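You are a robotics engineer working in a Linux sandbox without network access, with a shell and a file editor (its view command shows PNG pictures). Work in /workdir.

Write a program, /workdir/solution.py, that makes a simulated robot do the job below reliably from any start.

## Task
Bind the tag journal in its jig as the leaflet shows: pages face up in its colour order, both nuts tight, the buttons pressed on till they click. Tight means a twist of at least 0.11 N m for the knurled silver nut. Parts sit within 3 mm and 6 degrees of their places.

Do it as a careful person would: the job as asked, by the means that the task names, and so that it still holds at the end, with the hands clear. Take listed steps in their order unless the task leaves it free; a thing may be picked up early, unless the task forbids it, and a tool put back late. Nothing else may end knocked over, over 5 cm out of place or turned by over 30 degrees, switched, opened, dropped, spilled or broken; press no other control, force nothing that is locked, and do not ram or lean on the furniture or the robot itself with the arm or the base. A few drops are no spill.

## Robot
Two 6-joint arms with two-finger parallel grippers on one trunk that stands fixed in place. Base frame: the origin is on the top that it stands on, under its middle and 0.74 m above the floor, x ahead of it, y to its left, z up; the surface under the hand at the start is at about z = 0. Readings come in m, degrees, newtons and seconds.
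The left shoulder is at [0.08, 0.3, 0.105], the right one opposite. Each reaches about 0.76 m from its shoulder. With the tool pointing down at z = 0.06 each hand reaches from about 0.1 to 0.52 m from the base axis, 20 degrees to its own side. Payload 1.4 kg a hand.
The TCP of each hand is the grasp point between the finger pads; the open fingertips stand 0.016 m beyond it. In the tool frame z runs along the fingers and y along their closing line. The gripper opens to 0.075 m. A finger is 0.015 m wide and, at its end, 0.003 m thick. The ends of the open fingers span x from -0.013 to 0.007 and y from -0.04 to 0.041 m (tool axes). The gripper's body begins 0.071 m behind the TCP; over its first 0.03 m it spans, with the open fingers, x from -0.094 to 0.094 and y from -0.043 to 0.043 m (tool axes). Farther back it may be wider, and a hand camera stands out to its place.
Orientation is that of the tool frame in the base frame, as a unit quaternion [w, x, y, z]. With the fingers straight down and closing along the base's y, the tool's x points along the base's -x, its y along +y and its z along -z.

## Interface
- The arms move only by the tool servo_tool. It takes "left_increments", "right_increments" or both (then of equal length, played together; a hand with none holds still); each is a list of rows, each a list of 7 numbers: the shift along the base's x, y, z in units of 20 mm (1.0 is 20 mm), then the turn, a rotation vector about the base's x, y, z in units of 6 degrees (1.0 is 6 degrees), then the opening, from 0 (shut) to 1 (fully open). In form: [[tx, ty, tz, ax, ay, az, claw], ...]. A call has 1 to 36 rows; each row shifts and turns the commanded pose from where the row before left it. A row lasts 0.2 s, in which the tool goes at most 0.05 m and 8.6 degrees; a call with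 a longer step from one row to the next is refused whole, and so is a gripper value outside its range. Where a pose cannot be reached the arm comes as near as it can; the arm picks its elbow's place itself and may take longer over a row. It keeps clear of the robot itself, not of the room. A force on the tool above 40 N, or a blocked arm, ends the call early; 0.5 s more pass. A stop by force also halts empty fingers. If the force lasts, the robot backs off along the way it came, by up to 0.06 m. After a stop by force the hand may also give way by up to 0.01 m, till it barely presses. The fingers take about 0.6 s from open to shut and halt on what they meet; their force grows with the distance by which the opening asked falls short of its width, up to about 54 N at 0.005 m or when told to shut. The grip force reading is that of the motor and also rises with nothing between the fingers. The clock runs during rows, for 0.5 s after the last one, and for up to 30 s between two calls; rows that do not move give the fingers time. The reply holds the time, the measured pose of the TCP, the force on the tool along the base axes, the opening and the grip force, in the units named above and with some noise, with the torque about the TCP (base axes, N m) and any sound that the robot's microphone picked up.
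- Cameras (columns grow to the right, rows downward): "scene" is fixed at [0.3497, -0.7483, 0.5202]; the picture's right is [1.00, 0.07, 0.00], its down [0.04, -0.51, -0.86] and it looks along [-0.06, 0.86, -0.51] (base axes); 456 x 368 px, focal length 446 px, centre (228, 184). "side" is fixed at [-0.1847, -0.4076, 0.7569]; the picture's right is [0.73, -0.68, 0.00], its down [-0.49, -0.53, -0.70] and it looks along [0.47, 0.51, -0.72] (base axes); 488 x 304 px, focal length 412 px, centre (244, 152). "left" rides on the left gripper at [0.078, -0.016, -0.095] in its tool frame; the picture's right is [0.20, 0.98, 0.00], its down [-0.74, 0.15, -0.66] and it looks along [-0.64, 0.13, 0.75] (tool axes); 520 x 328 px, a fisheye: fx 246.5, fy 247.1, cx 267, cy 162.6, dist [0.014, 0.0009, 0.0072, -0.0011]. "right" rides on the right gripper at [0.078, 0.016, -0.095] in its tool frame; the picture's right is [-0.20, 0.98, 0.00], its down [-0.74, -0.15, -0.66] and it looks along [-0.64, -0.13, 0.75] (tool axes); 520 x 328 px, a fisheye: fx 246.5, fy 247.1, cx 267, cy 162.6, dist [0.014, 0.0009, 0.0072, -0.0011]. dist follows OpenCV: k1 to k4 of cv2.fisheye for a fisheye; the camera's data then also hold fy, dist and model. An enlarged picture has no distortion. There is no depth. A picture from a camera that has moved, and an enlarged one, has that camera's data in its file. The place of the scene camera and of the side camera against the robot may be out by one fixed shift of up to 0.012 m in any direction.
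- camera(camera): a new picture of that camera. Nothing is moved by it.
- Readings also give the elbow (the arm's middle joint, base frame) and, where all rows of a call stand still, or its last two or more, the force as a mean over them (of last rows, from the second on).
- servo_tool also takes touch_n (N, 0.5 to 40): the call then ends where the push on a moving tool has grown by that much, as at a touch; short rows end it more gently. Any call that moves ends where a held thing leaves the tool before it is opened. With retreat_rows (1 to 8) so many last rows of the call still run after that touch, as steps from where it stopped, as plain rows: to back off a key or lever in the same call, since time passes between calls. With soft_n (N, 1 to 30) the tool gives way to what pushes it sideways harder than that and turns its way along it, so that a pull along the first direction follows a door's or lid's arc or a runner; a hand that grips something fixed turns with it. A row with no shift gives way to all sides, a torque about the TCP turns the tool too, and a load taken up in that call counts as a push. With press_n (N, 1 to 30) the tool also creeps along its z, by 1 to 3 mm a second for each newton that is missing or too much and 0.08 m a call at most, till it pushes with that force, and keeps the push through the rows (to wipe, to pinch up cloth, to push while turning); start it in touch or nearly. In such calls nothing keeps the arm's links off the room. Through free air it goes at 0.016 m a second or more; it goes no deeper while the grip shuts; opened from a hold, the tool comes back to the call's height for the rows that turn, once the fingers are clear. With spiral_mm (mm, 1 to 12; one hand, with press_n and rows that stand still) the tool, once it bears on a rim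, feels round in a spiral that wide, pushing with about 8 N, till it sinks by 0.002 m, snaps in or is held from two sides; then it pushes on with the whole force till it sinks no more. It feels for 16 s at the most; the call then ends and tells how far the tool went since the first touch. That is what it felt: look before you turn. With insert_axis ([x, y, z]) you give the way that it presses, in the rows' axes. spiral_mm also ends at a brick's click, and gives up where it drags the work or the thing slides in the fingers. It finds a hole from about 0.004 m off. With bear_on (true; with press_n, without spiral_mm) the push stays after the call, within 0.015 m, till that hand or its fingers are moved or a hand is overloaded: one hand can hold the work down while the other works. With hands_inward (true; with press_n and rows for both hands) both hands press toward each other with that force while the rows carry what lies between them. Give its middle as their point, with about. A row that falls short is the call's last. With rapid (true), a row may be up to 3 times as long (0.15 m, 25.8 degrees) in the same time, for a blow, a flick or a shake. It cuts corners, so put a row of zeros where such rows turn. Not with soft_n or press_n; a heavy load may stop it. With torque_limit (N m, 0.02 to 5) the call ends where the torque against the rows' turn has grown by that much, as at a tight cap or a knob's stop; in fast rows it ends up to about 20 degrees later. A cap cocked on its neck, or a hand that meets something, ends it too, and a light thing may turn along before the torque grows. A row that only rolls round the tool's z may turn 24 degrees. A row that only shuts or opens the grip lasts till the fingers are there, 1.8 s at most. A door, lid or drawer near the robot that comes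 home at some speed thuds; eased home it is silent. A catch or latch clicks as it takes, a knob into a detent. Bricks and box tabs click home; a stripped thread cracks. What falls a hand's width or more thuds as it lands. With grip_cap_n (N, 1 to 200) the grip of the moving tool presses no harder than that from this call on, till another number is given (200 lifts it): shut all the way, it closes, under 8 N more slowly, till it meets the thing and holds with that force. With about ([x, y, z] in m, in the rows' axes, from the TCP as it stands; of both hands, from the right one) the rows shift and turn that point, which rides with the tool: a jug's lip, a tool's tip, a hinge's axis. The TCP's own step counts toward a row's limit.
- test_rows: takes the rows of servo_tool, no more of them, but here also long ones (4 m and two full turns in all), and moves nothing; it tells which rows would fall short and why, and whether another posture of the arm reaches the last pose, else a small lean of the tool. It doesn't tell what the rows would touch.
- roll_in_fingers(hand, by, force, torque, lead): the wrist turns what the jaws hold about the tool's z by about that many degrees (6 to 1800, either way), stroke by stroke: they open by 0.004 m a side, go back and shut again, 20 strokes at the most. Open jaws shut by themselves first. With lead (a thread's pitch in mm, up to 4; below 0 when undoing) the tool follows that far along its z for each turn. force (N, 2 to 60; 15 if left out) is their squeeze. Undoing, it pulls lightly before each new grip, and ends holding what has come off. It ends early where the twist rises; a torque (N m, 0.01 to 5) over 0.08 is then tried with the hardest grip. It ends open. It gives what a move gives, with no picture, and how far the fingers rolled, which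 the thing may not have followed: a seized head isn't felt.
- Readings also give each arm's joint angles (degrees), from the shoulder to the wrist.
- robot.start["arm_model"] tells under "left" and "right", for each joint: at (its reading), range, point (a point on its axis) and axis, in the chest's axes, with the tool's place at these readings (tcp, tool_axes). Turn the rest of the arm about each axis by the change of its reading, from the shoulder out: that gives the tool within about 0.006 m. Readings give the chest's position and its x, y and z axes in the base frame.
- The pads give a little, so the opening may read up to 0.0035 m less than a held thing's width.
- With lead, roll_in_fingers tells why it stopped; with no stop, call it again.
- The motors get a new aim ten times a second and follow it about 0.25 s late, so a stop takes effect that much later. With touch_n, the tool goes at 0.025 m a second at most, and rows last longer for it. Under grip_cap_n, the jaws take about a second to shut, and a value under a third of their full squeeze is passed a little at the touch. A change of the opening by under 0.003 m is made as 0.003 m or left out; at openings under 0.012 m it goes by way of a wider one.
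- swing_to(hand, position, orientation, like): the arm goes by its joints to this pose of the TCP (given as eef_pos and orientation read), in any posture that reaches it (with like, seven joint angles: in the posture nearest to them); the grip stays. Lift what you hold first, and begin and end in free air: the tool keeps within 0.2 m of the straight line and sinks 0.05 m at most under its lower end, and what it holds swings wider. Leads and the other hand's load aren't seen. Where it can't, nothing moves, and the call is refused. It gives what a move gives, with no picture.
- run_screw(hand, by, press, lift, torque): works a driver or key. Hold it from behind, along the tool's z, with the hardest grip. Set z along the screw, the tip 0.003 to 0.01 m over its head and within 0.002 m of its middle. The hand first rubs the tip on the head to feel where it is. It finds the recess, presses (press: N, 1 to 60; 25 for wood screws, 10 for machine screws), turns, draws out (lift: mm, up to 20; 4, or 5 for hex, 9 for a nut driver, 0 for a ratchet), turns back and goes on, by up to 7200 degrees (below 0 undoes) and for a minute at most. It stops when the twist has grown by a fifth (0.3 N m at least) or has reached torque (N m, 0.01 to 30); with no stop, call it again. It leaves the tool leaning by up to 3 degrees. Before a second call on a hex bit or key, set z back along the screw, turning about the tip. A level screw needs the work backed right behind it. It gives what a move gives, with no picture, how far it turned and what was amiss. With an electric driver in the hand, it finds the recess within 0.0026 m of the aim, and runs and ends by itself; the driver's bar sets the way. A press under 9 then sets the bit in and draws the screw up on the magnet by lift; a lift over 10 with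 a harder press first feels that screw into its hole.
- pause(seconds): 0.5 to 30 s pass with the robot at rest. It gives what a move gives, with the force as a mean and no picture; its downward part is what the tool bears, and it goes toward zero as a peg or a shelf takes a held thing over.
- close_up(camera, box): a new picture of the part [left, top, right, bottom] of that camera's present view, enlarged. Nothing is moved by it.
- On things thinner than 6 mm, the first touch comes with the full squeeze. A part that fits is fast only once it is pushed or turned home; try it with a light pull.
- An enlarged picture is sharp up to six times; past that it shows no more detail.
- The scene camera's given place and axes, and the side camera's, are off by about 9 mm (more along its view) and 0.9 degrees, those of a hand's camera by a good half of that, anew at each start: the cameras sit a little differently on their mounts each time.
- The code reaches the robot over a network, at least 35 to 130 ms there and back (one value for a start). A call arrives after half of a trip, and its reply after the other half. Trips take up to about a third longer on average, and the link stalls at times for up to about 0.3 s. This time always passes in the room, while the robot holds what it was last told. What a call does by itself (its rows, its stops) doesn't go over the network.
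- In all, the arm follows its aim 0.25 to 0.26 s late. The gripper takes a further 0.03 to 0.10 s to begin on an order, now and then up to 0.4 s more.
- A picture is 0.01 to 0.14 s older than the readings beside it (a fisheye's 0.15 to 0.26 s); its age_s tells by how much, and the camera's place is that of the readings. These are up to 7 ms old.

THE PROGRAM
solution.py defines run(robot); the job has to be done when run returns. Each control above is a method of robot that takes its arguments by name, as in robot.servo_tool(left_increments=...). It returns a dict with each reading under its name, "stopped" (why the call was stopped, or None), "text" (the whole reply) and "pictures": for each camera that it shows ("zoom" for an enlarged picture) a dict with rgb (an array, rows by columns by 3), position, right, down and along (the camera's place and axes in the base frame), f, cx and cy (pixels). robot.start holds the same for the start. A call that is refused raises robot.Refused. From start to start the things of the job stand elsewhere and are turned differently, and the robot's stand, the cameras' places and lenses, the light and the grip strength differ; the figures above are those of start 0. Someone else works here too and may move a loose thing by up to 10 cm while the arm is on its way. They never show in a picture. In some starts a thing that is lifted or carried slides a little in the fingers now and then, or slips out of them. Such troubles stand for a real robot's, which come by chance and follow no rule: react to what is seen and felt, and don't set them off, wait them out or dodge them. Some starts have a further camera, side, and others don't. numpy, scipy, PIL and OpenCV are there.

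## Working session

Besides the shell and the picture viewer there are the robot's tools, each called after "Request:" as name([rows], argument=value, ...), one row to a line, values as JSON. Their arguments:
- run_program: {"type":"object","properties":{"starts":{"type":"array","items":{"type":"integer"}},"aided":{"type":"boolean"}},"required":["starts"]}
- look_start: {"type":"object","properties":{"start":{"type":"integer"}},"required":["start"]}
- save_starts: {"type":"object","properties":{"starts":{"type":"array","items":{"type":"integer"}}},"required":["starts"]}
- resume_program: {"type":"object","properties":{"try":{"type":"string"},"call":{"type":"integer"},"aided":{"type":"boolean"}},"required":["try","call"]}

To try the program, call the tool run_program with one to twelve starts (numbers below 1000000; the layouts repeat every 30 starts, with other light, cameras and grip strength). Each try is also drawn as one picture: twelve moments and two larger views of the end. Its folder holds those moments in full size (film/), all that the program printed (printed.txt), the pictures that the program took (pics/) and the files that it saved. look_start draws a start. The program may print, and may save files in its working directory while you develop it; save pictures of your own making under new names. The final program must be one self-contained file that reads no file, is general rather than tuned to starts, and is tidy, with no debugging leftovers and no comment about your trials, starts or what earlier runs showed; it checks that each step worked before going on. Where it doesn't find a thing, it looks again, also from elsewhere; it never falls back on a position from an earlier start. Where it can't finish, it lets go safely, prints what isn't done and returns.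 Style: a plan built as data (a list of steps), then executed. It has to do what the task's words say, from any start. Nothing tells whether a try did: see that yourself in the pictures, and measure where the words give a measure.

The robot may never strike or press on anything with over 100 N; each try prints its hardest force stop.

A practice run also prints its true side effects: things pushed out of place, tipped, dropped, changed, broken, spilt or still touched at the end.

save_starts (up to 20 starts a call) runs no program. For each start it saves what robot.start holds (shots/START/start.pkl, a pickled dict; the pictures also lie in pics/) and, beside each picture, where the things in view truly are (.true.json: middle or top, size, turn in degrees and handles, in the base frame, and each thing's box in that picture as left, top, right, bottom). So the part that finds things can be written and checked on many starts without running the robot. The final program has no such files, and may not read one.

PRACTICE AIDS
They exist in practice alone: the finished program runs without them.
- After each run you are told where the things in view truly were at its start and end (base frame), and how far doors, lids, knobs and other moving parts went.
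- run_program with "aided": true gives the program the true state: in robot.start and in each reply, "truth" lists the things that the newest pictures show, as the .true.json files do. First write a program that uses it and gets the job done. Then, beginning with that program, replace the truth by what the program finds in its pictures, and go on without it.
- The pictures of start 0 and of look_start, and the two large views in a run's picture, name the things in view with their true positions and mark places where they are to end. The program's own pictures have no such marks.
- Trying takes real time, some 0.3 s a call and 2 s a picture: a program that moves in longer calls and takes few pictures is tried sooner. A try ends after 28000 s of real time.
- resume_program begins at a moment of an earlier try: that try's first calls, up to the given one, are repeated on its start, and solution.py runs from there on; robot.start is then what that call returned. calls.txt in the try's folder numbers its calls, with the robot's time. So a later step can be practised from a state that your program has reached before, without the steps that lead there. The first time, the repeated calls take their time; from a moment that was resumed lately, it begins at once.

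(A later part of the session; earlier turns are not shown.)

Request:
run_program(starts=[197,198,201,202,203,204,205,206,207,208,209,210], aided=true)

```text
start 197: the program ran to its end; ended at 1725 s after 930 calls; force stops 0; side effects: none; picture: runs/035_start197/film.png
truly, at the start (base frame, m): black tag page middle [0.193, 0.245, 0.02], turned -90.0 degrees; brown spacer strip middle [0.183, 0.13, 0.019], turned -90.0 degrees; pink tag page middle [0.288, -0.245, 0.02], turned -90.0 degrees; brown spacer strip middle [0.183, 0.074, 0.019], turned -90.0 degrees; cream tag page middle [0.383, 0.095, 0.02], turned -90.0 degrees; brown spacer strip middle [0.183, 0.018, 0.019], turned -90.0 degrees; teal tag page middle [0.288, 0.245, 0.02], turned -90.0 degrees; brown spacer strip middle [0.183, -0.038, 0.019], turned -90.0 degrees; yellow tag page middle [0.288, 0.095, 0.02], turned -90.0 degrees; brown spacer strip middle [0.183, -0.094, 0.019], turned -90.0 degrees; purple tag page middle [0.383, 0.245, 0.02], turned -90.0 degrees; brown spacer strip middle [0.183, -0.15, 0.019], turned -90.0 degrees; red front cover middle [0.383, -0.245, 0.022], turned -90.0 degrees; brass binding bar middle [0.183, -0.23, 0.019], turned -90.0 degrees; knurled silver nut middle [0.188, -0.404, 0.015], turned -139.0 degrees; knurled silver nut middle [0.016, -0.096, 0.006], turned 35.0 degrees
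truly, at the end (base frame, m): black tag page middle [0.297, -0.071, 0.016], turned -91.0 degrees; brown spacer strip middle [0.298, -0.017, 0.017], turned -91.0 degrees; pink tag page middle [0.298, -0.071, 0.021], turned -90.0 degrees; brown spacer strip middle [0.299, -0.017, 0.022], turned -91.0 degrees; cream tag page middle [0.299, -0.07, 0.027], turned -90.0 degrees; brown spacer strip middle [0.298, -0.018, 0.027], turned -89.0 degrees; teal tag page middle [0.298, -0.071, 0.032], turned -90.0 degrees; brown spacer strip middle [0.299, -0.018, 0.033], turned -90.0 degrees; yellow tag page middle [0.298, -0.071, 0.037], turned -91.0 degrees; brown spacer strip middle [0.299, -0.017, 0.038], turned -90.0 degrees; purple tag page middle [0.298, -0.071, 0.043], turned -90.0 degrees; brown spacer strip middle [0.298, -0.018, 0.043], turned -90.0 degrees; red front cover middle [0.297, -0.07, 0.05], turned -90.0 degrees; brass binding bar middle [0.298, -0.016, 0.05], turned -91.0 degrees; knurled silver nut middle [0.316, -0.017, 0.057], turned 81.0 degrees; knurled silver nut middle [0.28, -0.017, 0.057], turned -87.0 degrees
thread the black page on the posts: the fingers did not close on the black page
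The journal is bound.

start 198: the program ran to its end; ended at 1581 s after 867 calls; force stops 0; side effects: none; picture: runs/035_start198/film.png
truly, at the start (base frame, m): black tag page middle [0.243, 0.395, 0.02], turned -90.0 degrees; brown spacer strip middle [0.233, 0.28, 0.019], turned -90.0 degrees; pink tag page middle [0.338, -0.095, 0.02], turned -90.0 degrees; brown spacer strip middle [0.233, 0.224, 0.019], turned -90.0 degrees; cream tag page middle [0.433, 0.245, 0.02], turned -90.0 degrees; brown spacer strip middle [0.233, 0.168, 0.019], turned -90.0 degrees; teal tag page middle [0.338, 0.395, 0.02], turned -90.0 degrees; brown spacer strip middle [0.233, 0.112, 0.019], turned -90.0 degrees; yellow tag page middle [0.338, 0.245, 0.02], turned -90.0 degrees; brown spacer strip middle [0.233, 0.056, 0.019], turned -90.0 degrees; purple tag page middle [0.433, 0.395, 0.02], turned -90.0 degrees; brown spacer strip middle [0.233, 0.0, 0.019], turned -90.0 degrees; red front cover middle [0.433, -0.095, 0.022], turned -90.0 degrees; brass binding bar middle [0.233, -0.08, 0.019], turned -90.0 degrees; knurled silver nut middle [0.205, -0.04, 0.015], turned 40.0 degrees; large cream button middle [0.445, -0.292, 0.014], turned -155.0 degrees
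truly, at the end (base frame, m): black tag page middle [0.349, 0.079, 0.016], turned -90.0 degrees; pink tag page middle [0.348, 0.079, 0.021], turned -90.0 degrees; cream tag page middle [0.35, 0.079, 0.027], turned -89.0 degrees; teal tag page middle [0.35, 0.079, 0.032], turned -89.0 degrees; yellow tag page middle [0.348, 0.079, 0.037], turned -90.0 degrees; purple tag page middle [0.349, 0.079, 0.043], turned -90.0 degrees; red front cover middle [0.348, 0.08, 0.05], turned -90.0 degrees; brass binding bar middle [0.348, 0.134, 0.05], turned -91.0 degrees; knurled silver nut middle [0.367, 0.133, 0.057], turned 74.0 degrees; knurled silver nut middle [0.331, 0.133, 0.057], turned 117.0 degrees; large cream button middle [0.348, 0.041, 0.055], turned -90.0 degrees; small teal button middle [0.348, 0.078, 0.054], turned 104.0 degrees; ink pot rack middle [0.123, -0.625, 0.01], turned -90.0 degrees; back cover middle [0.348, 0.08, 0.036], turned -90.0 degrees; binding board middle [0.348, 0.08, 0.009], turned -90.0 degrees
The journal is bound.

start 201: the program ran to its end; ended at 1598 s after 854 calls; force stops 0; side effects: none; picture: runs/035_start201/film.png
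truly, at the start (base frame, m): black tag page middle [0.193, 0.345, 0.02], turned -90.0 degrees; brown spacer strip middle [0.183, 0.23, 0.019], turned -90.0 degrees; pink tag page middle [0.288, -0.145, 0.02], turned -90.0 degrees; brown spacer strip middle [0.183, 0.174, 0.019], turned -90.0 degrees; cream tag page middle [0.383, 0.195, 0.02], turned -90.0 degrees; brown spacer strip middle [0.183, 0.118, 0.019], turned -90.0 degrees; teal tag page middle [0.288, 0.345, 0.02], turned -90.0 degrees; brown spacer strip middle [0.183, 0.062, 0.019], turned -90.0 degrees; yellow tag page middle [0.288, 0.195, 0.02], turned -90.0 degrees; brown spacer strip middle [0.183, 0.006, 0.019], turned -90.0 degrees; purple tag page middle [0.383, 0.345, 0.02], turned -90.0 degrees; brown spacer strip middle [0.183, -0.05, 0.019], turned -90.0 degrees; red front cover middle [0.383, -0.145, 0.022], turned -90.0 degrees; knurled silver nut middle [0.215, -0.255, 0.015], turned -127.0 degrees; knurled silver nut middle [0.137, -0.082, 0.015], turned 138.0 degrees; large cream button middle [0.37, -0.376, 0.01], turned -25.0 degrees
truly, at the end (base frame, m): black tag page middle [0.298, 0.031, 0.016], turned -90.0 degrees; pink tag page middle [0.298, 0.03, 0.021], turned -91.0 degrees; cream tag page middle [0.299, 0.03, 0.027], turned -90.0 degrees; teal tag page middle [0.299, 0.03, 0.032], turned -90.0 degrees; yellow tag page middle [0.299, 0.03, 0.037], turned -91.0 degrees; purple tag page middle [0.298, 0.03, 0.043], turned -91.0 degrees; red front cover middle [0.298, 0.031, 0.05], turned -91.0 degrees; brass binding bar middle [0.298, 0.085, 0.05], turned -91.0 degrees; knurled silver nut middle [0.317, 0.084, 0.057], turned 83.0 degrees; knurled silver nut middle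 [0.281, 0.084, 0.057], turned 178.0 degrees; large cream button middle [0.297, -0.008, 0.055], turned 150.0 degrees; small teal button middle [0.297, 0.029, 0.054], turned 105.0 degrees; ink pot rack middle [0.073, -0.675, 0.01], turned -90.0 degrees; back cover middle [0.298, 0.03, 0.036], turned -91.0 degrees; binding board middle [0.298, 0.03, 0.009], turned -90.0 degrees
The journal is bound.

start 202: the program ran to its end; ended at 1614 s after 882 calls; force stops 0; side effects: none; picture: runs/035_start202/film.png
truly, at the start (base frame, m): black tag page middle [0.243, 0.295, 0.02], turned -90.0 degrees; brown spacer strip middle [0.233, 0.18, 0.019], turned -90.0 degrees; pink tag page middle [0.338, -0.195, 0.02], turned -90.0 degrees; brown spacer strip middle [0.233, 0.124, 0.019], turned -90.0 degrees; cream tag page middle [0.433, 0.145, 0.02], turned -90.0 degrees; brown spacer strip middle [0.233, 0.068, 0.019], turned -90.0 degrees; teal tag page middle [0.338, 0.295, 0.02], turned -90.0 degrees; brown spacer strip middle [0.233, 0.012, 0.019], turned -90.0 degrees; yellow tag page middle [0.338, 0.145, 0.02], turned -90.0 degrees; brown spacer strip middle [0.233, -0.044, 0.019], turned -90.0 degrees; purple tag page middle [0.433, 0.295, 0.02], turned -90.0 degrees; brown spacer strip middle [0.233, -0.1, 0.019], turned -90.0 degrees; red front cover middle [0.433, -0.195, 0.022], turned -90.0 degrees; brass binding bar middle [0.233, -0.18, 0.019], turned -90.0 degrees; knurled silver nut middle [0.274, -0.396, 0.015], turned 83.0 degrees; knurled silver nut middle [0.119, -0.095, 0.006], turned 95.0 degrees
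truly, at the end (base frame, m): black tag page middle [0.348, -0.019, 0.016], turned -90.0 degrees; brown spacer strip middle [0.349, 0.034, 0.017], turned -91.0 degrees; pink tag page middle [0.347, -0.02, 0.021], turned -91.0 degrees; brown spacer strip middle [0.348, 0.034, 0.022], turned -91.0 degrees; cream tag page middle [0.347, -0.019, 0.027], turned -91.0 degrees; brown spacer strip middle [0.348, 0.034, 0.027], turned -91.0 degrees; teal tag page middle [0.347, -0.019, 0.032], turned -92.0 degrees; brown spacer strip middle [0.348, 0.033, 0.033], turned -90.0 degrees; yellow tag page middle [0.348, -0.02, 0.037], turned -91.0 degrees; brown spacer strip middle [0.348, 0.033, 0.038], turned -90.0 degrees; purple tag page middle [0.348, -0.02, 0.043], turned -90.0 degrees; brown spacer strip middle [0.349, 0.033, 0.043], turned -90.0 degrees; red front cover middle [0.349, -0.019, 0.05], turned -90.0 degrees; brass binding bar middle [0.348, 0.035, 0.05], turned -90.0 degrees; knurled silver nut middle [0.367, 0.034, 0.057], turned -36.0 degrees; knurled silver nut middle [0.331, 0.034, 0.057], turned -43.0 degrees
The journal is bound.

start 203: the program ran to its end; ended at 1859 s after 998 calls; force stops 0; side effects: none; picture: runs/035_start203/film.png
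truly, at the start (base frame, m): black tag page middle [0.243, 0.195, 0.02], turned -90.0 degrees; brown spacer strip middle [0.233, 0.08, 0.019], turned -90.0 degrees; pink tag page middle [0.338, -0.295, 0.02], turned -90.0 degrees; brown spacer strip middle [0.233, 0.024, 0.019], turned -90.0 degrees; cream tag page middle [0.433, 0.045, 0.02], turned -90.0 degrees; brown spacer strip middle [0.233, -0.032, 0.019], turned -90.0 degrees; teal tag page middle [0.338, 0.195, 0.02], turned -90.0 degrees; brown spacer strip middle [0.233, -0.088, 0.019], turned -90.0 degrees; yellow tag page middle [0.338, 0.045, 0.02], turned -90.0 degrees; brown spacer strip middle [0.233, -0.144, 0.019], turned -90.0 degrees; purple tag page middle [0.433, 0.195, 0.02], turned -90.0 degrees; brown spacer strip middle [0.233, -0.2, 0.019], turned -90.0 degrees; red front cover middle [0.433, -0.295, 0.022], turned -90.0 degrees; brass binding bar middle [0.233, -0.28, 0.019], turned -90.0 degrees; knurled silver nut middle [0.171, -0.12, 0.006], turned -35.0 degrees; knurled silver nut middle [0.167, -0.301, 0.006], turned 146.0 degrees
truly, at the end (base frame, m): black tag page middle [0.347, -0.119, 0.016], turned -91.0 degrees; brown spacer strip middle [0.348, -0.066, 0.017], turned -91.0 degrees; pink tag page middle [0.349, -0.12, 0.021], turned -90.0 degrees; brown spacer strip middle [0.349, -0.066, 0.022], turned -90.0 degrees; cream tag page middle [0.35, -0.12, 0.027], turned -89.0 degrees; brown spacer strip middle [0.348, -0.067, 0.027], turned -91.0 degrees; teal tag page middle [0.348, -0.12, 0.032], turned -91.0 degrees; brown spacer strip middle [0.349, -0.067, 0.033], turned 89.0 degrees; yellow tag page middle [0.348, -0.12, 0.037], turned -91.0 degrees; brown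 spacer strip middle [0.348, -0.067, 0.038], turned -90.0 degrees; purple tag page middle [0.348, -0.12, 0.043], turned -91.0 degrees; brown spacer strip middle [0.348, -0.067, 0.043], turned -91.0 degrees; red front cover middle [0.347, -0.119, 0.05], turned -91.0 degrees; brass binding bar middle [0.348, -0.065, 0.05], turned 89.0 degrees; knurled silver nut middle [0.33, -0.066, 0.057], turned 126.0 degrees; knurled silver nut middle [0.366, -0.066, 0.057], turned -20.0 degrees
thread the pink page on the posts: the pink page slipped out of the fingers
thread the spacer on the posts: the spacer slipped out of the fingers
thread the spacer on the posts: the spacer slipped out of the fingers
thread the spacer on the posts: the fingers did not close on the spacer
thread the brass bar on the posts: the brass bar slipped out of the fingers
The journal is bound.

start 204: the program ran to its end; ended at 1688 s after 919 calls; force stops 0; side effects: none; picture: runs/035_start204/film.png
truly, at the start (base frame, m): black tag page middle [0.243, 0.295, 0.02], turned -90.0 degrees; brown spacer strip middle [0.233, 0.18, 0.019], turned -90.0 degrees; pink tag page middle [0.338, -0.195, 0.02], turned -90.0 degrees; brown spacer strip middle [0.233, 0.124, 0.019], turned -90.0 degrees; cream tag page middle [0.433, 0.145, 0.02], turned -90.0 degrees; brown spacer strip middle [0.233, 0.068, 0.019], turned -90.0 degrees; teal tag page middle [0.338, 0.295, 0.02], turned -90.0 degrees; brown spacer strip middle [0.233, 0.012, 0.019], turned -90.0 degrees; yellow tag page middle [0.338, 0.145, 0.02], turned -90.0 degrees; brown spacer strip middle [0.233, -0.044, 0.019], turned -90.0 degrees; purple tag page middle [0.433, 0.295, 0.02], turned -90.0 degrees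; brown spacer strip middle [0.233, -0.1, 0.019], turned -90.0 degrees; red front cover middle [0.433, -0.195, 0.022], turned -90.0 degrees; brass binding bar middle [0.233, -0.18, 0.019], turned -90.0 degrees; knurled silver nut middle [0.288, -0.377, 0.015], turned -43.0 degrees; large cream button middle [0.422, -0.353, 0.014], turned -147.0 degrees
truly, at the end (base frame, m): black tag page middle [0.349, -0.021, 0.016], turned -90.0 degrees; brown spacer strip middle [0.349, 0.033, 0.017], turned -91.0 degrees; pink tag page middle [0.349, -0.021, 0.021], turned -90.0 degrees; brown spacer strip middle [0.349, 0.033, 0.022], turned -90.0 degrees; cream tag page middle [0.348, -0.021, 0.027], turned -91.0 degrees; brown spacer strip middle [0.349, 0.033, 0.027], turned -91.0 degrees; teal tag page middle [0.349, -0.021, 0.032], turned -90.0 degrees; brown spacer strip middle [0.349, 0.032, 0.033], turned -90.0 degrees; yellow tag page middle [0.348, -0.021, 0.037], turned -90.0 degrees; brown spacer strip middle [0.349, 0.032, 0.038], turned -90.0 degrees; purple tag page middle [0.348, -0.021, 0.043], turned -91.0 degrees; brown spacer strip middle [0.349, 0.032, 0.043], turned -90.0 degrees; red front cover middle [0.348, -0.02, 0.05], turned -91.0 degrees; brass binding bar middle [0.348, 0.034, 0.05], turned -91.0 degrees; knurled silver nut middle [0.367, 0.033, 0.057], turned -122.0 degrees; knurled silver nut middle [0.331, 0.033, 0.057], turned 173.0 degrees
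The journal is bound.

start 205: the program ran to its end; ended at 1541 s after 872 calls; force stops 0; side effects: none; picture: runs/035_start205/film.png
truly, at the start (base frame, m): black tag page middle [0.243, 0.395, 0.02], turned -90.0 degrees; brown spacer strip middle [0.233, 0.28, 0.019], turned -90.0 degrees; pink tag page middle [0.338, -0.095, 0.02], turned -90.0 degrees; brown spacer strip middle [0.233, 0.224, 0.019], turned -90.0 degrees; cream tag page middle [0.433, 0.245, 0.02], turned -90.0 degrees; brown spacer strip middle [0.233, 0.168, 0.019], turned -90.0 degrees; teal tag page middle [0.338, 0.395, 0.02], turned -90.0 degrees; brown spacer strip middle [0.233, 0.112, 0.019], turned -90.0 degrees; yellow tag page middle [0.338, 0.245, 0.02], turned -90.0 degrees; brown spacer strip middle [0.233, 0.056, 0.019], turned -90.0 degrees; purple tag page middle [0.433, 0.395, 0.02], turned -90.0 degrees; brown spacer strip middle [0.233, 0.0, 0.019], turned -90.0 degrees; red front cover middle [0.433, -0.095, 0.022], turned -90.0 degrees; brass binding bar middle [0.233, -0.08, 0.019], turned -90.0 degrees; knurled silver nut middle [0.1, 0.088, 0.006], turned 76.0 degrees; knurled silver nut middle [0.234, -0.037, 0.015], turned -137.0 degrees
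truly, at the end (base frame, m): black tag page middle [0.347, 0.08, 0.016], turned -91.0 degrees; brown spacer strip middle [0.349, 0.133, 0.017], turned -91.0 degrees; pink tag page middle [0.348, 0.079, 0.021], turned -91.0 degrees; brown spacer strip middle [0.348, 0.133, 0.022], turned -91.0 degrees; cream tag page middle [0.348, 0.08, 0.027], turned -90.0 degrees; brown spacer strip middle [0.349, 0.133, 0.027], turned -91.0 degrees; teal tag page middle [0.348, 0.08, 0.032], turned -90.0 degrees; brown spacer strip middle [0.349, 0.132, 0.033], turned -91.0 degrees; yellow tag page middle [0.349, 0.079, 0.037], turned -90.0 degrees; brown spacer strip middle [0.349, 0.132, 0.038], turned -90.0 degrees; purple tag page middle [0.349, 0.079, 0.043], turned -91.0 degrees; brown spacer strip middle [0.349, 0.133, 0.043], turned -91.0 degrees; red front cover middle [0.348, 0.08, 0.05], turned -90.0 degrees; brass binding bar middle [0.348, 0.134, 0.05], turned -91.0 degrees; knurled silver nut middle [0.331, 0.133, 0.057], turned 87.0 degrees; knurled silver nut middle [0.367, 0.133, 0.057], turned -75.0 degrees
thread the red cover on the posts: the fingers did not close on the red cover
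The journal is bound.

start 206: the program ran to its end; ended at 1616 s after 869 calls; force stops 0; side effects: none; picture: runs/035_start206/film.png
truly, at the start (base frame, m): black tag page middle [0.243, 0.345, 0.02], turned -90.0 degrees; brown spacer strip middle [0.233, 0.23, 0.019], turned -90.0 degrees; pink tag page middle [0.338, -0.145, 0.02], turned -90.0 degrees; brown spacer strip middle [0.233, 0.174, 0.019], turned -90.0 degrees; cream tag page middle [0.433, 0.195, 0.02], turned -90.0 degrees; brown spacer strip middle [0.233, 0.118, 0.019], turned -90.0 degrees; teal tag page middle [0.338, 0.345, 0.02], turned -90.0 degrees; brown spacer strip middle [0.233, 0.062, 0.019], turned -90.0 degrees; yellow tag page middle [0.338, 0.195, 0.02], turned -90.0 degrees; brown spacer strip middle [0.233, 0.006, 0.019], turned -90.0 degrees; purple tag page middle [0.433, 0.345, 0.02], turned -90.0 degrees; brown spacer strip middle [0.233, -0.05, 0.019], turned -90.0 degrees; red front cover middle [0.433, -0.145, 0.022], turned -90.0 degrees; brass binding bar middle [0.233, -0.13, 0.019], turned -90.0 degrees; knurled silver nut middle [0.214, -0.177, 0.015], turned 47.0 degrees; large cream button middle [0.306, -0.259, 0.014], turned 50.0 degrees
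truly, at the end (base frame, m): black tag page middle [0.348, 0.031, 0.016], turned -91.0 degrees; brown spacer strip middle [0.349, 0.084, 0.017], turned -91.0 degrees; pink tag page middle [0.348, 0.03, 0.021], turned -91.0 degrees; brown spacer strip middle [0.349, 0.084, 0.022], turned -91.0 degrees; cream tag page middle [0.348, 0.031, 0.027], turned -91.0 degrees; brown spacer strip middle [0.349, 0.084, 0.027], turned -90.0 degrees; teal tag page middle [0.348, 0.031, 0.032], turned -90.0 degrees; brown spacer strip middle [0.349, 0.083, 0.033], turned -90.0 degrees; yellow tag page middle [0.349, 0.03, 0.037], turned -90.0 degrees; brown spacer strip middle [0.349, 0.083, 0.038], turned -90.0 degrees; purple tag page middle [0.349, 0.03, 0.043], turned -90.0 degrees; brown spacer strip middle [0.348, 0.083, 0.043], turned -90.0 degrees; red front cover middle [0.348, 0.031, 0.05], turned -90.0 degrees; brass binding bar middle [0.348, 0.085, 0.05], turned -90.0 degrees; knurled silver nut middle [0.366, 0.084, 0.057], turned -76.0 degrees; knurled silver nut middle [0.33, 0.084, 0.057], turned 149.0 degrees
The journal is bound.

start 207: the program ran to its end; ended at 700 s after 278 calls; force stops 0; side effects: none; picture: runs/035_start207/film.png
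truly, at the start (base frame, m): black tag page middle [0.243, 0.195, 0.02], turned -90.0 degrees; brown spacer strip middle [0.233, 0.08, 0.019], turned -90.0 degrees; pink tag page middle [0.338, -0.295, 0.02], turned -90.0 degrees; brown spacer strip middle [0.233, 0.024, 0.019], turned -90.0 degrees; cream tag page middle [0.433, 0.045, 0.02], turned -90.0 degrees; brown spacer strip middle [0.233, -0.032, 0.019], turned -90.0 degrees; teal tag page middle [0.338, 0.195, 0.02], turned -90.0 degrees; brown spacer strip middle [0.233, -0.088, 0.019], turned -90.0 degrees; yellow tag page middle [0.338, 0.045, 0.02], turned -90.0 degrees; brown spacer strip middle [0.233, -0.144, 0.019], turned -90.0 degrees; purple tag page middle [0.433, 0.195, 0.02], turned -90.0 degrees; brown spacer strip middle [0.233, -0.2, 0.019], turned -90.0 degrees; red front cover middle [0.433, -0.295, 0.022], turned -90.0 degrees; brass binding bar middle [0.233, -0.28, 0.019], turned -90.0 degrees; knurled silver nut middle [0.163, -0.219, 0.006], turned -66.0 degrees; knurled silver nut middle [0.189, -0.337, 0.015], turned -112.0 degrees
truly, at the end (base frame, m): black tag page middle [0.349, -0.12, 0.016], turned -90.0 degrees; brown spacer strip middle [0.348, -0.067, 0.017], turned -90.0 degrees; pink tag page middle [0.348, -0.12, 0.021], turned -90.0 degrees; brown spacer strip middle [0.349, -0.067, 0.022], turned -90.0 degrees; cream tag page middle [0.384, -0.104, 0.042], turned -91.0 degrees; brown spacer strip middle [0.233, -0.032, 0.019], turned -90.0 degrees; teal tag page middle [0.338, 0.195, 0.02], turned -90.0 degrees; brown spacer strip middle [0.233, -0.088, 0.019], turned -90.0 degrees; yellow tag page middle [0.338, 0.045, 0.02], turned -90.0 degrees; brown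 spacer strip middle [0.233, -0.144, 0.019], turned -90.0 degrees; brown spacer strip middle [0.233, -0.2, 0.019], turned -90.0 degrees; red front cover middle [0.433, -0.295, 0.022], turned -90.0 degrees; brass binding bar middle [0.233, -0.28, 0.019], turned -90.0 degrees; knurled silver nut middle [0.163, -0.219, 0.006], turned -66.0 degrees; knurled silver nut middle [0.189, -0.337, 0.015], turned -112.0 degrees; large cream button middle [0.391, -0.462, 0.014], turned -88.0 degrees
thread the cream page on the posts: the cream page slipped out of the fingers
thread the cream page on the posts: no arm can bring the cream page from where it lies
thread the cream page on the posts: no arm can bring the cream page from where it lies
thread the cream page on the posts: no arm can bring the cream page from where it lies
thread the cream page on the posts: no arm can bring the cream page from where it lies
thread the cream page on the posts: no arm can bring the cream page from where it lies
thread the cream page on the posts: no arm can bring the cream page from where it lies
Not done: thread the cream page on the posts; thread the spacer on the posts; thread the teal page on the posts; thread the spacer on the posts; thread the yellow page on the posts; thread the spacer on the posts; thread the purple page on the posts; thread the spacer on the posts; thread the red cover on the posts; thread the brass bar on the posts; set on the first nut; run the first nut down; set on the second nut; tighten the second nut; tighten the first nut; make sure of the second nut; press on the teal button; press on the cream button

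start 208: the program ran to its end; ended at 1590 s after 838 calls; force stops 0; side effects: none; picture: runs/035_start208/film.png
truly, at the start (base frame, m): black tag page middle [0.243, 0.095, 0.02], turned -90.0 degrees; brown spacer strip middle [0.233, -0.02, 0.019], turned -90.0 degrees; pink tag page middle [0.338, -0.395, 0.02], turned -90.0 degrees; brown spacer strip middle [0.233, -0.076, 0.019], turned -90.0 degrees; cream tag page middle [0.433, -0.055, 0.02], turned -90.0 degrees; brown spacer strip middle [0.233, -0.132, 0.019], turned -90.0 degrees; teal tag page middle [0.338, 0.095, 0.02], turned -90.0 degrees; brown spacer strip middle [0.233, -0.188, 0.019], turned -90.0 degrees; yellow tag page middle [0.338, -0.055, 0.02], turned -90.0 degrees; brown spacer strip middle [0.233, -0.244, 0.019], turned -90.0 degrees; purple tag page middle [0.433, 0.095, 0.02], turned -90.0 degrees; brown spacer strip middle [0.233, -0.3, 0.019], turned -90.0 degrees; red front cover middle [0.433, -0.395, 0.022], turned -90.0 degrees; brass binding bar middle [0.233, -0.38, 0.019], turned -90.0 degrees; knurled silver nut middle [0.282, -0.544, 0.015], turned 95.0 degrees; knurled silver nut middle [0.287, -0.302, 0.015], turned -14.0 degrees
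truly, at the end (base frame, m): black tag page middle [0.347, -0.221, 0.016], turned -91.0 degrees; brown spacer strip middle [0.349, -0.167, 0.017], turned -91.0 degrees; pink tag page middle [0.348, -0.22, 0.021], turned -91.0 degrees; brown spacer strip middle [0.349, -0.168, 0.022], turned -91.0 degrees; cream tag page middle [0.348, -0.22, 0.027], turned -91.0 degrees; brown spacer strip middle [0.349, -0.167, 0.027], turned -91.0 degrees; teal tag page middle [0.348, -0.221, 0.032], turned -91.0 degrees; brown spacer strip middle [0.349, -0.168, 0.033], turned -91.0 degrees; yellow tag page middle [0.348, -0.221, 0.037], turned -91.0 degrees; brown spacer strip middle [0.348, -0.168, 0.038], turned -90.0 degrees; purple tag page middle [0.348, -0.221, 0.043], turned -91.0 degrees; brown spacer strip middle [0.348, -0.168, 0.043], turned -90.0 degrees; red front cover middle [0.348, -0.22, 0.05], turned -91.0 degrees; brass binding bar middle [0.348, -0.166, 0.05], turned 89.0 degrees; knurled silver nut middle [0.367, -0.167, 0.057], turned -172.0 degrees; knurled silver nut middle [0.331, -0.167, 0.057], turned -3.0 degrees
thread the pink page on the posts: the pink page slipped out of the fingers
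The journal is bound.

start 209: the program ran to its end; ended at 1666 s after 894 calls; force stops 0; side effects: none; picture: runs/035_start209/film.png
truly, at the start (base frame, m): black tag page middle [0.243, 0.295, 0.02], turned -90.0 degrees; brown spacer strip middle [0.233, 0.18, 0.019], turned -90.0 degrees; pink tag page middle [0.338, -0.195, 0.02], turned -90.0 degrees; brown spacer strip middle [0.233, 0.124, 0.019], turned -90.0 degrees; cream tag page middle [0.433, 0.145, 0.02], turned -90.0 degrees; brown spacer strip middle [0.233, 0.068, 0.019], turned -90.0 degrees; teal tag page middle [0.338, 0.295, 0.02], turned -90.0 degrees; brown spacer strip middle [0.233, 0.012, 0.019], turned -90.0 degrees; yellow tag page middle [0.338, 0.145, 0.02], turned -90.0 degrees; brown spacer strip middle [0.233, -0.044, 0.019], turned -90.0 degrees; purple tag page middle [0.433, 0.295, 0.02], turned -90.0 degrees; brown spacer strip middle [0.233, -0.1, 0.019], turned -90.0 degrees; red front cover middle [0.433, -0.195, 0.022], turned -90.0 degrees; brass binding bar middle [0.233, -0.18, 0.019], turned -90.0 degrees; knurled silver nut middle [0.272, -0.143, 0.015], turned 46.0 degrees; large cream button middle [0.475, -0.371, 0.014], turned -164.0 degrees
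truly, at the end (base frame, m): black tag page middle [0.349, -0.019, 0.016], turned -89.0 degrees; brown spacer strip middle [0.348, 0.035, 0.017], turned -90.0 degrees; pink tag page middle [0.348, -0.02, 0.021], turned -90.0 degrees; brown spacer strip middle [0.349, 0.034, 0.022], turned -90.0 degrees; cream tag page middle [0.349, -0.019, 0.027], turned -89.0 degrees; brown spacer strip middle [0.348, 0.034, 0.027], turned -89.0 degrees; teal tag page middle [0.349, -0.02, 0.032], turned -90.0 degrees; brown spacer strip middle [0.349, 0.034, 0.033], turned -90.0 degrees; yellow tag page middle [0.349, -0.02, 0.037], turned -89.0 degrees; brown spacer strip middle [0.349, 0.034, 0.038], turned -90.0 degrees; purple tag page middle [0.349, -0.02, 0.043], turned -89.0 degrees; brown spacer strip middle [0.348, 0.034, 0.043], turned -90.0 degrees; red front cover middle [0.348, -0.019, 0.05], turned -90.0 degrees; brass binding bar middle [0.348, 0.035, 0.05], turned -90.0 degrees; knurled silver nut middle [0.366, 0.034, 0.057], turned -107.0 degrees; knurled silver nut middle [0.33, 0.034, 0.057], turned -140.0 degrees
thread the red cover on the posts: the red cover slipped out of the fingers
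The journal is bound.

start 210: the program ran to its end; ended at 1657 s after 868 calls; force stops 0; side effects: none; picture: runs/035_start210/film.png
truly, at the start (base frame, m): black tag page middle [0.243, 0.295, 0.02], turned -90.0 degrees; brown spacer strip middle [0.233, 0.18, 0.019], turned -90.0 degrees; pink tag page middle [0.338, -0.195, 0.02], turned -90.0 degrees; brown spacer strip middle [0.233, 0.124, 0.019], turned -90.0 degrees; cream tag page middle [0.433, 0.145, 0.02], turned -90.0 degrees; brown spacer strip middle [0.233, 0.068, 0.019], turned -90.0 degrees; teal tag page middle [0.338, 0.295, 0.02], turned -90.0 degrees; brown spacer strip middle [0.233, 0.012, 0.019], turned -90.0 degrees; yellow tag page middle [0.338, 0.145, 0.02], turned -90.0 degrees; brown spacer strip middle [0.233, -0.044, 0.019], turned -90.0 degrees; purple tag page middle [0.433, 0.295, 0.02], turned -90.0 degrees; brown spacer strip middle [0.233, -0.1, 0.019], turned -90.0 degrees; red front cover middle [0.433, -0.195, 0.022], turned -90.0 degrees; brass binding bar middle [0.233, -0.18, 0.019], turned -90.0 degrees; large cream button middle [0.335, -0.298, 0.014], turned -41.0 degrees; small teal button middle [0.501, -0.259, 0.014], turned -164.0 degrees
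truly, at the end (base frame, m): black tag page middle [0.348, -0.02, 0.016], turned -90.0 degrees; brown spacer strip middle [0.349, 0.034, 0.017], turned -90.0 degrees; pink tag page middle [0.348, -0.021, 0.021], turned -91.0 degrees; brown spacer strip middle [0.349, 0.034, 0.022], turned -90.0 degrees; cream tag page middle [0.349, -0.02, 0.027], turned -90.0 degrees; brown spacer strip middle [0.349, 0.033, 0.027], turned -90.0 degrees; teal tag page middle [0.349, -0.02, 0.032], turned -90.0 degrees; brown spacer strip middle [0.349, 0.033, 0.033], turned -91.0 degrees; yellow tag page middle [0.349, -0.02, 0.037], turned -91.0 degrees; brown spacer strip middle [0.349, 0.033, 0.038], turned -90.0 degrees; purple tag page middle [0.348, -0.021, 0.043], turned -91.0 degrees; brown spacer strip middle [0.348, 0.033, 0.043], turned -91.0 degrees; red front cover middle [0.348, -0.019, 0.05], turned -91.0 degrees; brass binding bar middle [0.348, 0.034, 0.05], turned -91.0 degrees; knurled silver nut middle [0.331, 0.034, 0.057], turned 83.0 degrees; knurled silver nut middle [0.367, 0.033, 0.057], turned -78.0 degrees
The journal is bound.
```

```bash
cd /workdir; ./tr.py 035:207 -g 'cream page|PRINT|STATE' -w 200 | tail -42 | head -30; ls runs/035_start207 runs/035_start207/film
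```

```text
[63] wide r cream page True q91 sh1.00 chi1 [-0.2 0.2 -0.4 0.2 0.0 -0.0] at [436.9 99.8 17.1] L T[-4,-1,0] y-90 t0
[77] STATE 77 (1, 'find the parts')
[106] STATE 106 (2, 'thread the black page on the posts')
[111] wide r cream page True q90 sh0.95 chi1 [-0.5 0.5 0.1 0.1 0.0 0.0] at [434.5 99.5 17.1] L T[-2,-1,0] y-90 t0
[137] STATE 137 (3, 'thread the spacer on the posts')
[167] STATE 167 (4, 'thread the pink page on the posts')
[170] wide r cream page True q91 sh1.00 chi1 [0.6 0.2 -0.6 0.0 0.0 -0.1] at [434.6 99.5 17.0] L T[-2,-1,0] y-90 t0
[198] STATE 198 (5, 'thread the spacer on the posts')
[198] STEP thread the cream page on the posts
[199] WAY cream page [434.7 46.0 19.5] [0.0 -0.0 57.0] left cost 51 z [-0.0 -14.8 -55.1] x [-0.0 1.0] op 74 
[202] wide l cream page True q83 sh1.00 chi2 [-0.6 0.2 -0.6 -0.0 0.1 0.1] at [434.5 99.5 17.0] L T[-2,-1,0] y-90 t0
[203] obs l cream page True q93 sh1.00 chi0 [-0.0 -0.2 -0.2 -0.0 0.1 0.1] at [434.5 99.4 17.0] L T[-2,-1,0] y-90 t0
[205] obs l cream page True q91 sh1.00 chi4 [0.0 0.7 -0.8 0.0 0.1 0.1] at [434.5 99.6 16.9] L T[-2,-1,1] y-90 t0
[207] obs l cream page True q89/89/89 sh1.00 chi5/0/0 [-0.5 -0.6 0.2 -0.1 -0.0 -0.0] at [434.5 99.3 17.0] L T[-2,-1,0] y-90 t0
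[211] obs l cream page True q81/67/31 sh0.91 chi1/1/2 [-0.8 -0.8 -0.2 0.0 -0.0 0.0] at [0.9 -1.0 13.7] T[-2,-1,0] y-90 t0
[212] TROUBLE in _servo the cream page slipped out of the fingers
[212] PRINT thread the cream page on the posts: the cream page slipped out of the fingers
[230] obs r cream page True q88 sh0.85 chi1 [0.2 -3.4 3.2 -3.5 2.5 0.8] at [385.9 -53.5 58.6] T[-2,1,-1] y-91 t35
[230] identify cream page [384.2 -45.6 34.1] [0.88, 0.77, 0.54] T[-2,1,-1] y-91 t35
[230] TROUBLE in way no arm can bring the cream page from where it lies
[230] PRINT thread the cream page on the posts: no arm can bring the cream page from where it lies
[245] obs r cream page True q94 sh0.82 chi1 [0.6 -1.4 3.2 1.9 0.4 -0.2] at [386.6 -52.8 58.7] T[-3,0,-1] y-91 t35
[245] identify cream page [378.8 -52.4 36.0] [0.94, 0.78, 0.57] T[-3,0,-1] y-91 t35
[245] TROUBLE in way no arm can bring the cream page from where it lies
[245] PRINT thread the cream page on the posts: no arm can bring the cream page from where it lies
[250] obs r cream page True q94 sh0.97 chi0 [-0.0 -0.0 0.0 -0.0 -0.0 -0.0] at [386.4 -52.5 58.9] T[-3,0,-1] y-91 t35
[250] identify cream page [383.2 -49.8 47.7] [0.94, 0.93, 0.71] T[-3,0,-1] y-91 t35
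[252] TROUBLE in way no arm can bring the cream page from where it lies
[252] PRINT thread the cream page on the posts: no arm can bring the cream page from where it lies
[257] obs r cream page True q95 sh0.97 chi0 [-0.0 -0.0 0.0 -0.0 -0.0 0.0] at [386.3 -52.7 58.8] T[-3,0,-1] y-91 t35
runs/035_start207:
calls.txt
film
film.png
log.pkl
pics
printed.txt
solution.py
states.pkl
trace.txt

runs/035_start207/film:
00_0s.png
01_34s.png
02_61s.png
03_94s.png
04_136s.png
05_189s.png
06_232s.png
07_302s.png
08_376s.png
09_465s.png
10_555s.png
11_700s.png
```

View /workdir/runs/035_start207/film.png

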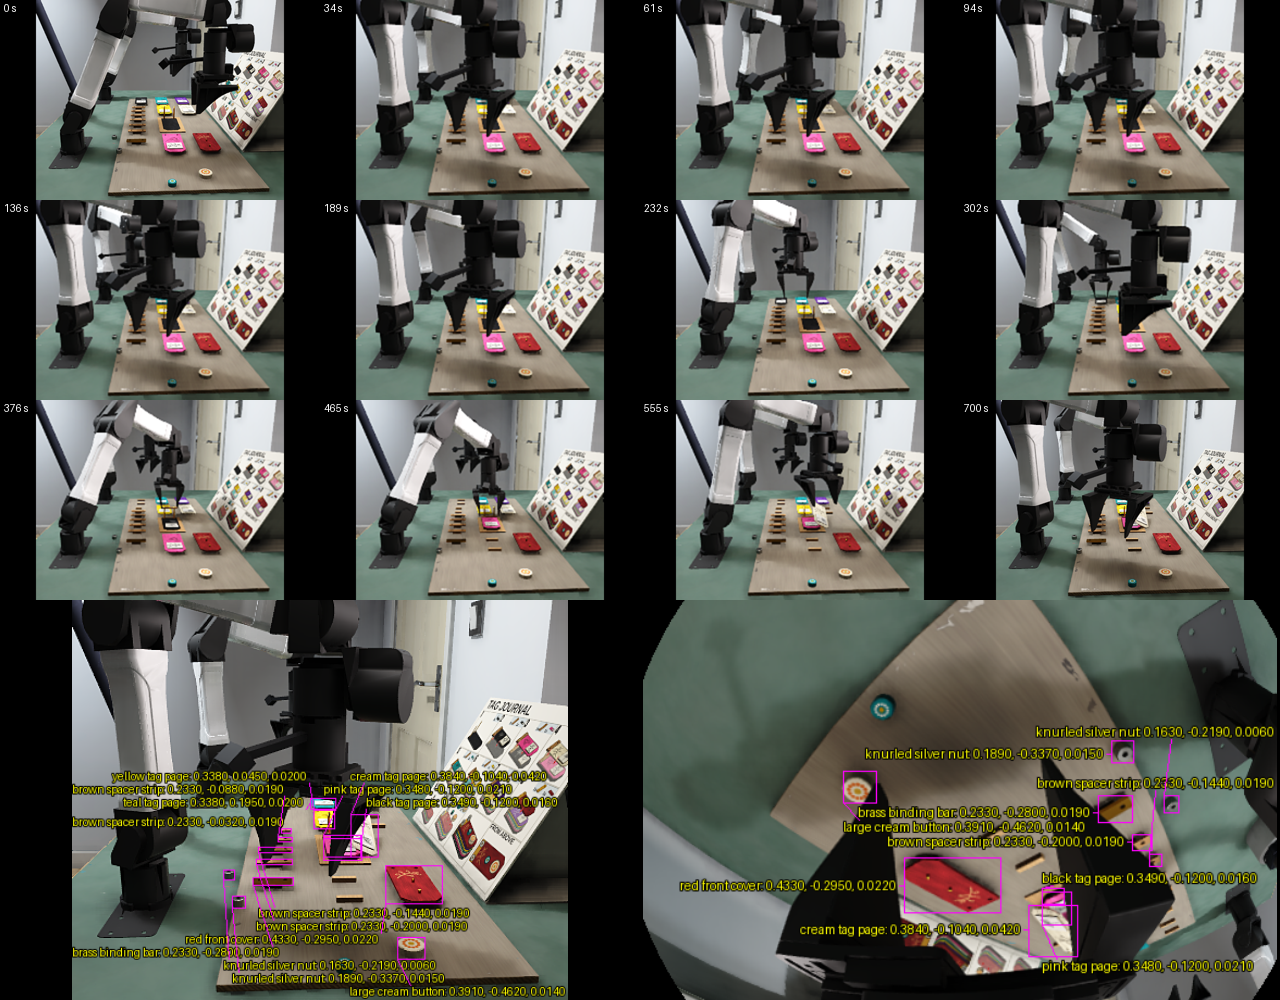

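```bash
cd /workdir && ls && wc -l src/*.py
```

```text
build.sh
colours.pkl
colours2.pkl
crop.py
dev.py
e1.py
e2.py
e3.py
e4.py
e5.py
e6.py
ed.py
fingers.pkl
lib.py
mock.py
off1.py
off10.py
off11.py
off12.py
off13.py
off2.py
off20.py
off21.py
off3.py
off30.py
off31.py
off32.py
off33.py
off34.py
off35.py
off36.py
off37.py
off38.py
off39.py
off4.py
off40.py
off41.py
off42.py
off43.py
off44.py
off45.py
off46.py
off47.py
off48.py
off49.py
off5.py
off50.py
off51.py
off52.py
off53.py
off54.py
off55.py
off56.py
off57.py
off58.py
off59.py
off6.py
off60.py
off61.py
off62.py
off63.py
off7.py
off8.py
off9.py
old
pagecols0.pkl
pagecols1.pkl
pics
replay.py
replay2.py
rs.py
runs
shots
show.py
solution.py
src
start0
state.py
t.py
tools_truth.py
tr.py
views.pkl
   205 src/a_core.py
   260 src/b_shapes.py
   205 src/c_vision.py
   130 src/d_belief.py
    98 src/dev_hooks.py
    31 src/dev_rec.py
   225 src/e_arm.py
   434 src/f_bench.py
   215 src/g_reach.py
   362 src/h_job.py
     5 src/state.py
    17 src/test_small.py
    25 src/test_survey.py
  2212 total
```

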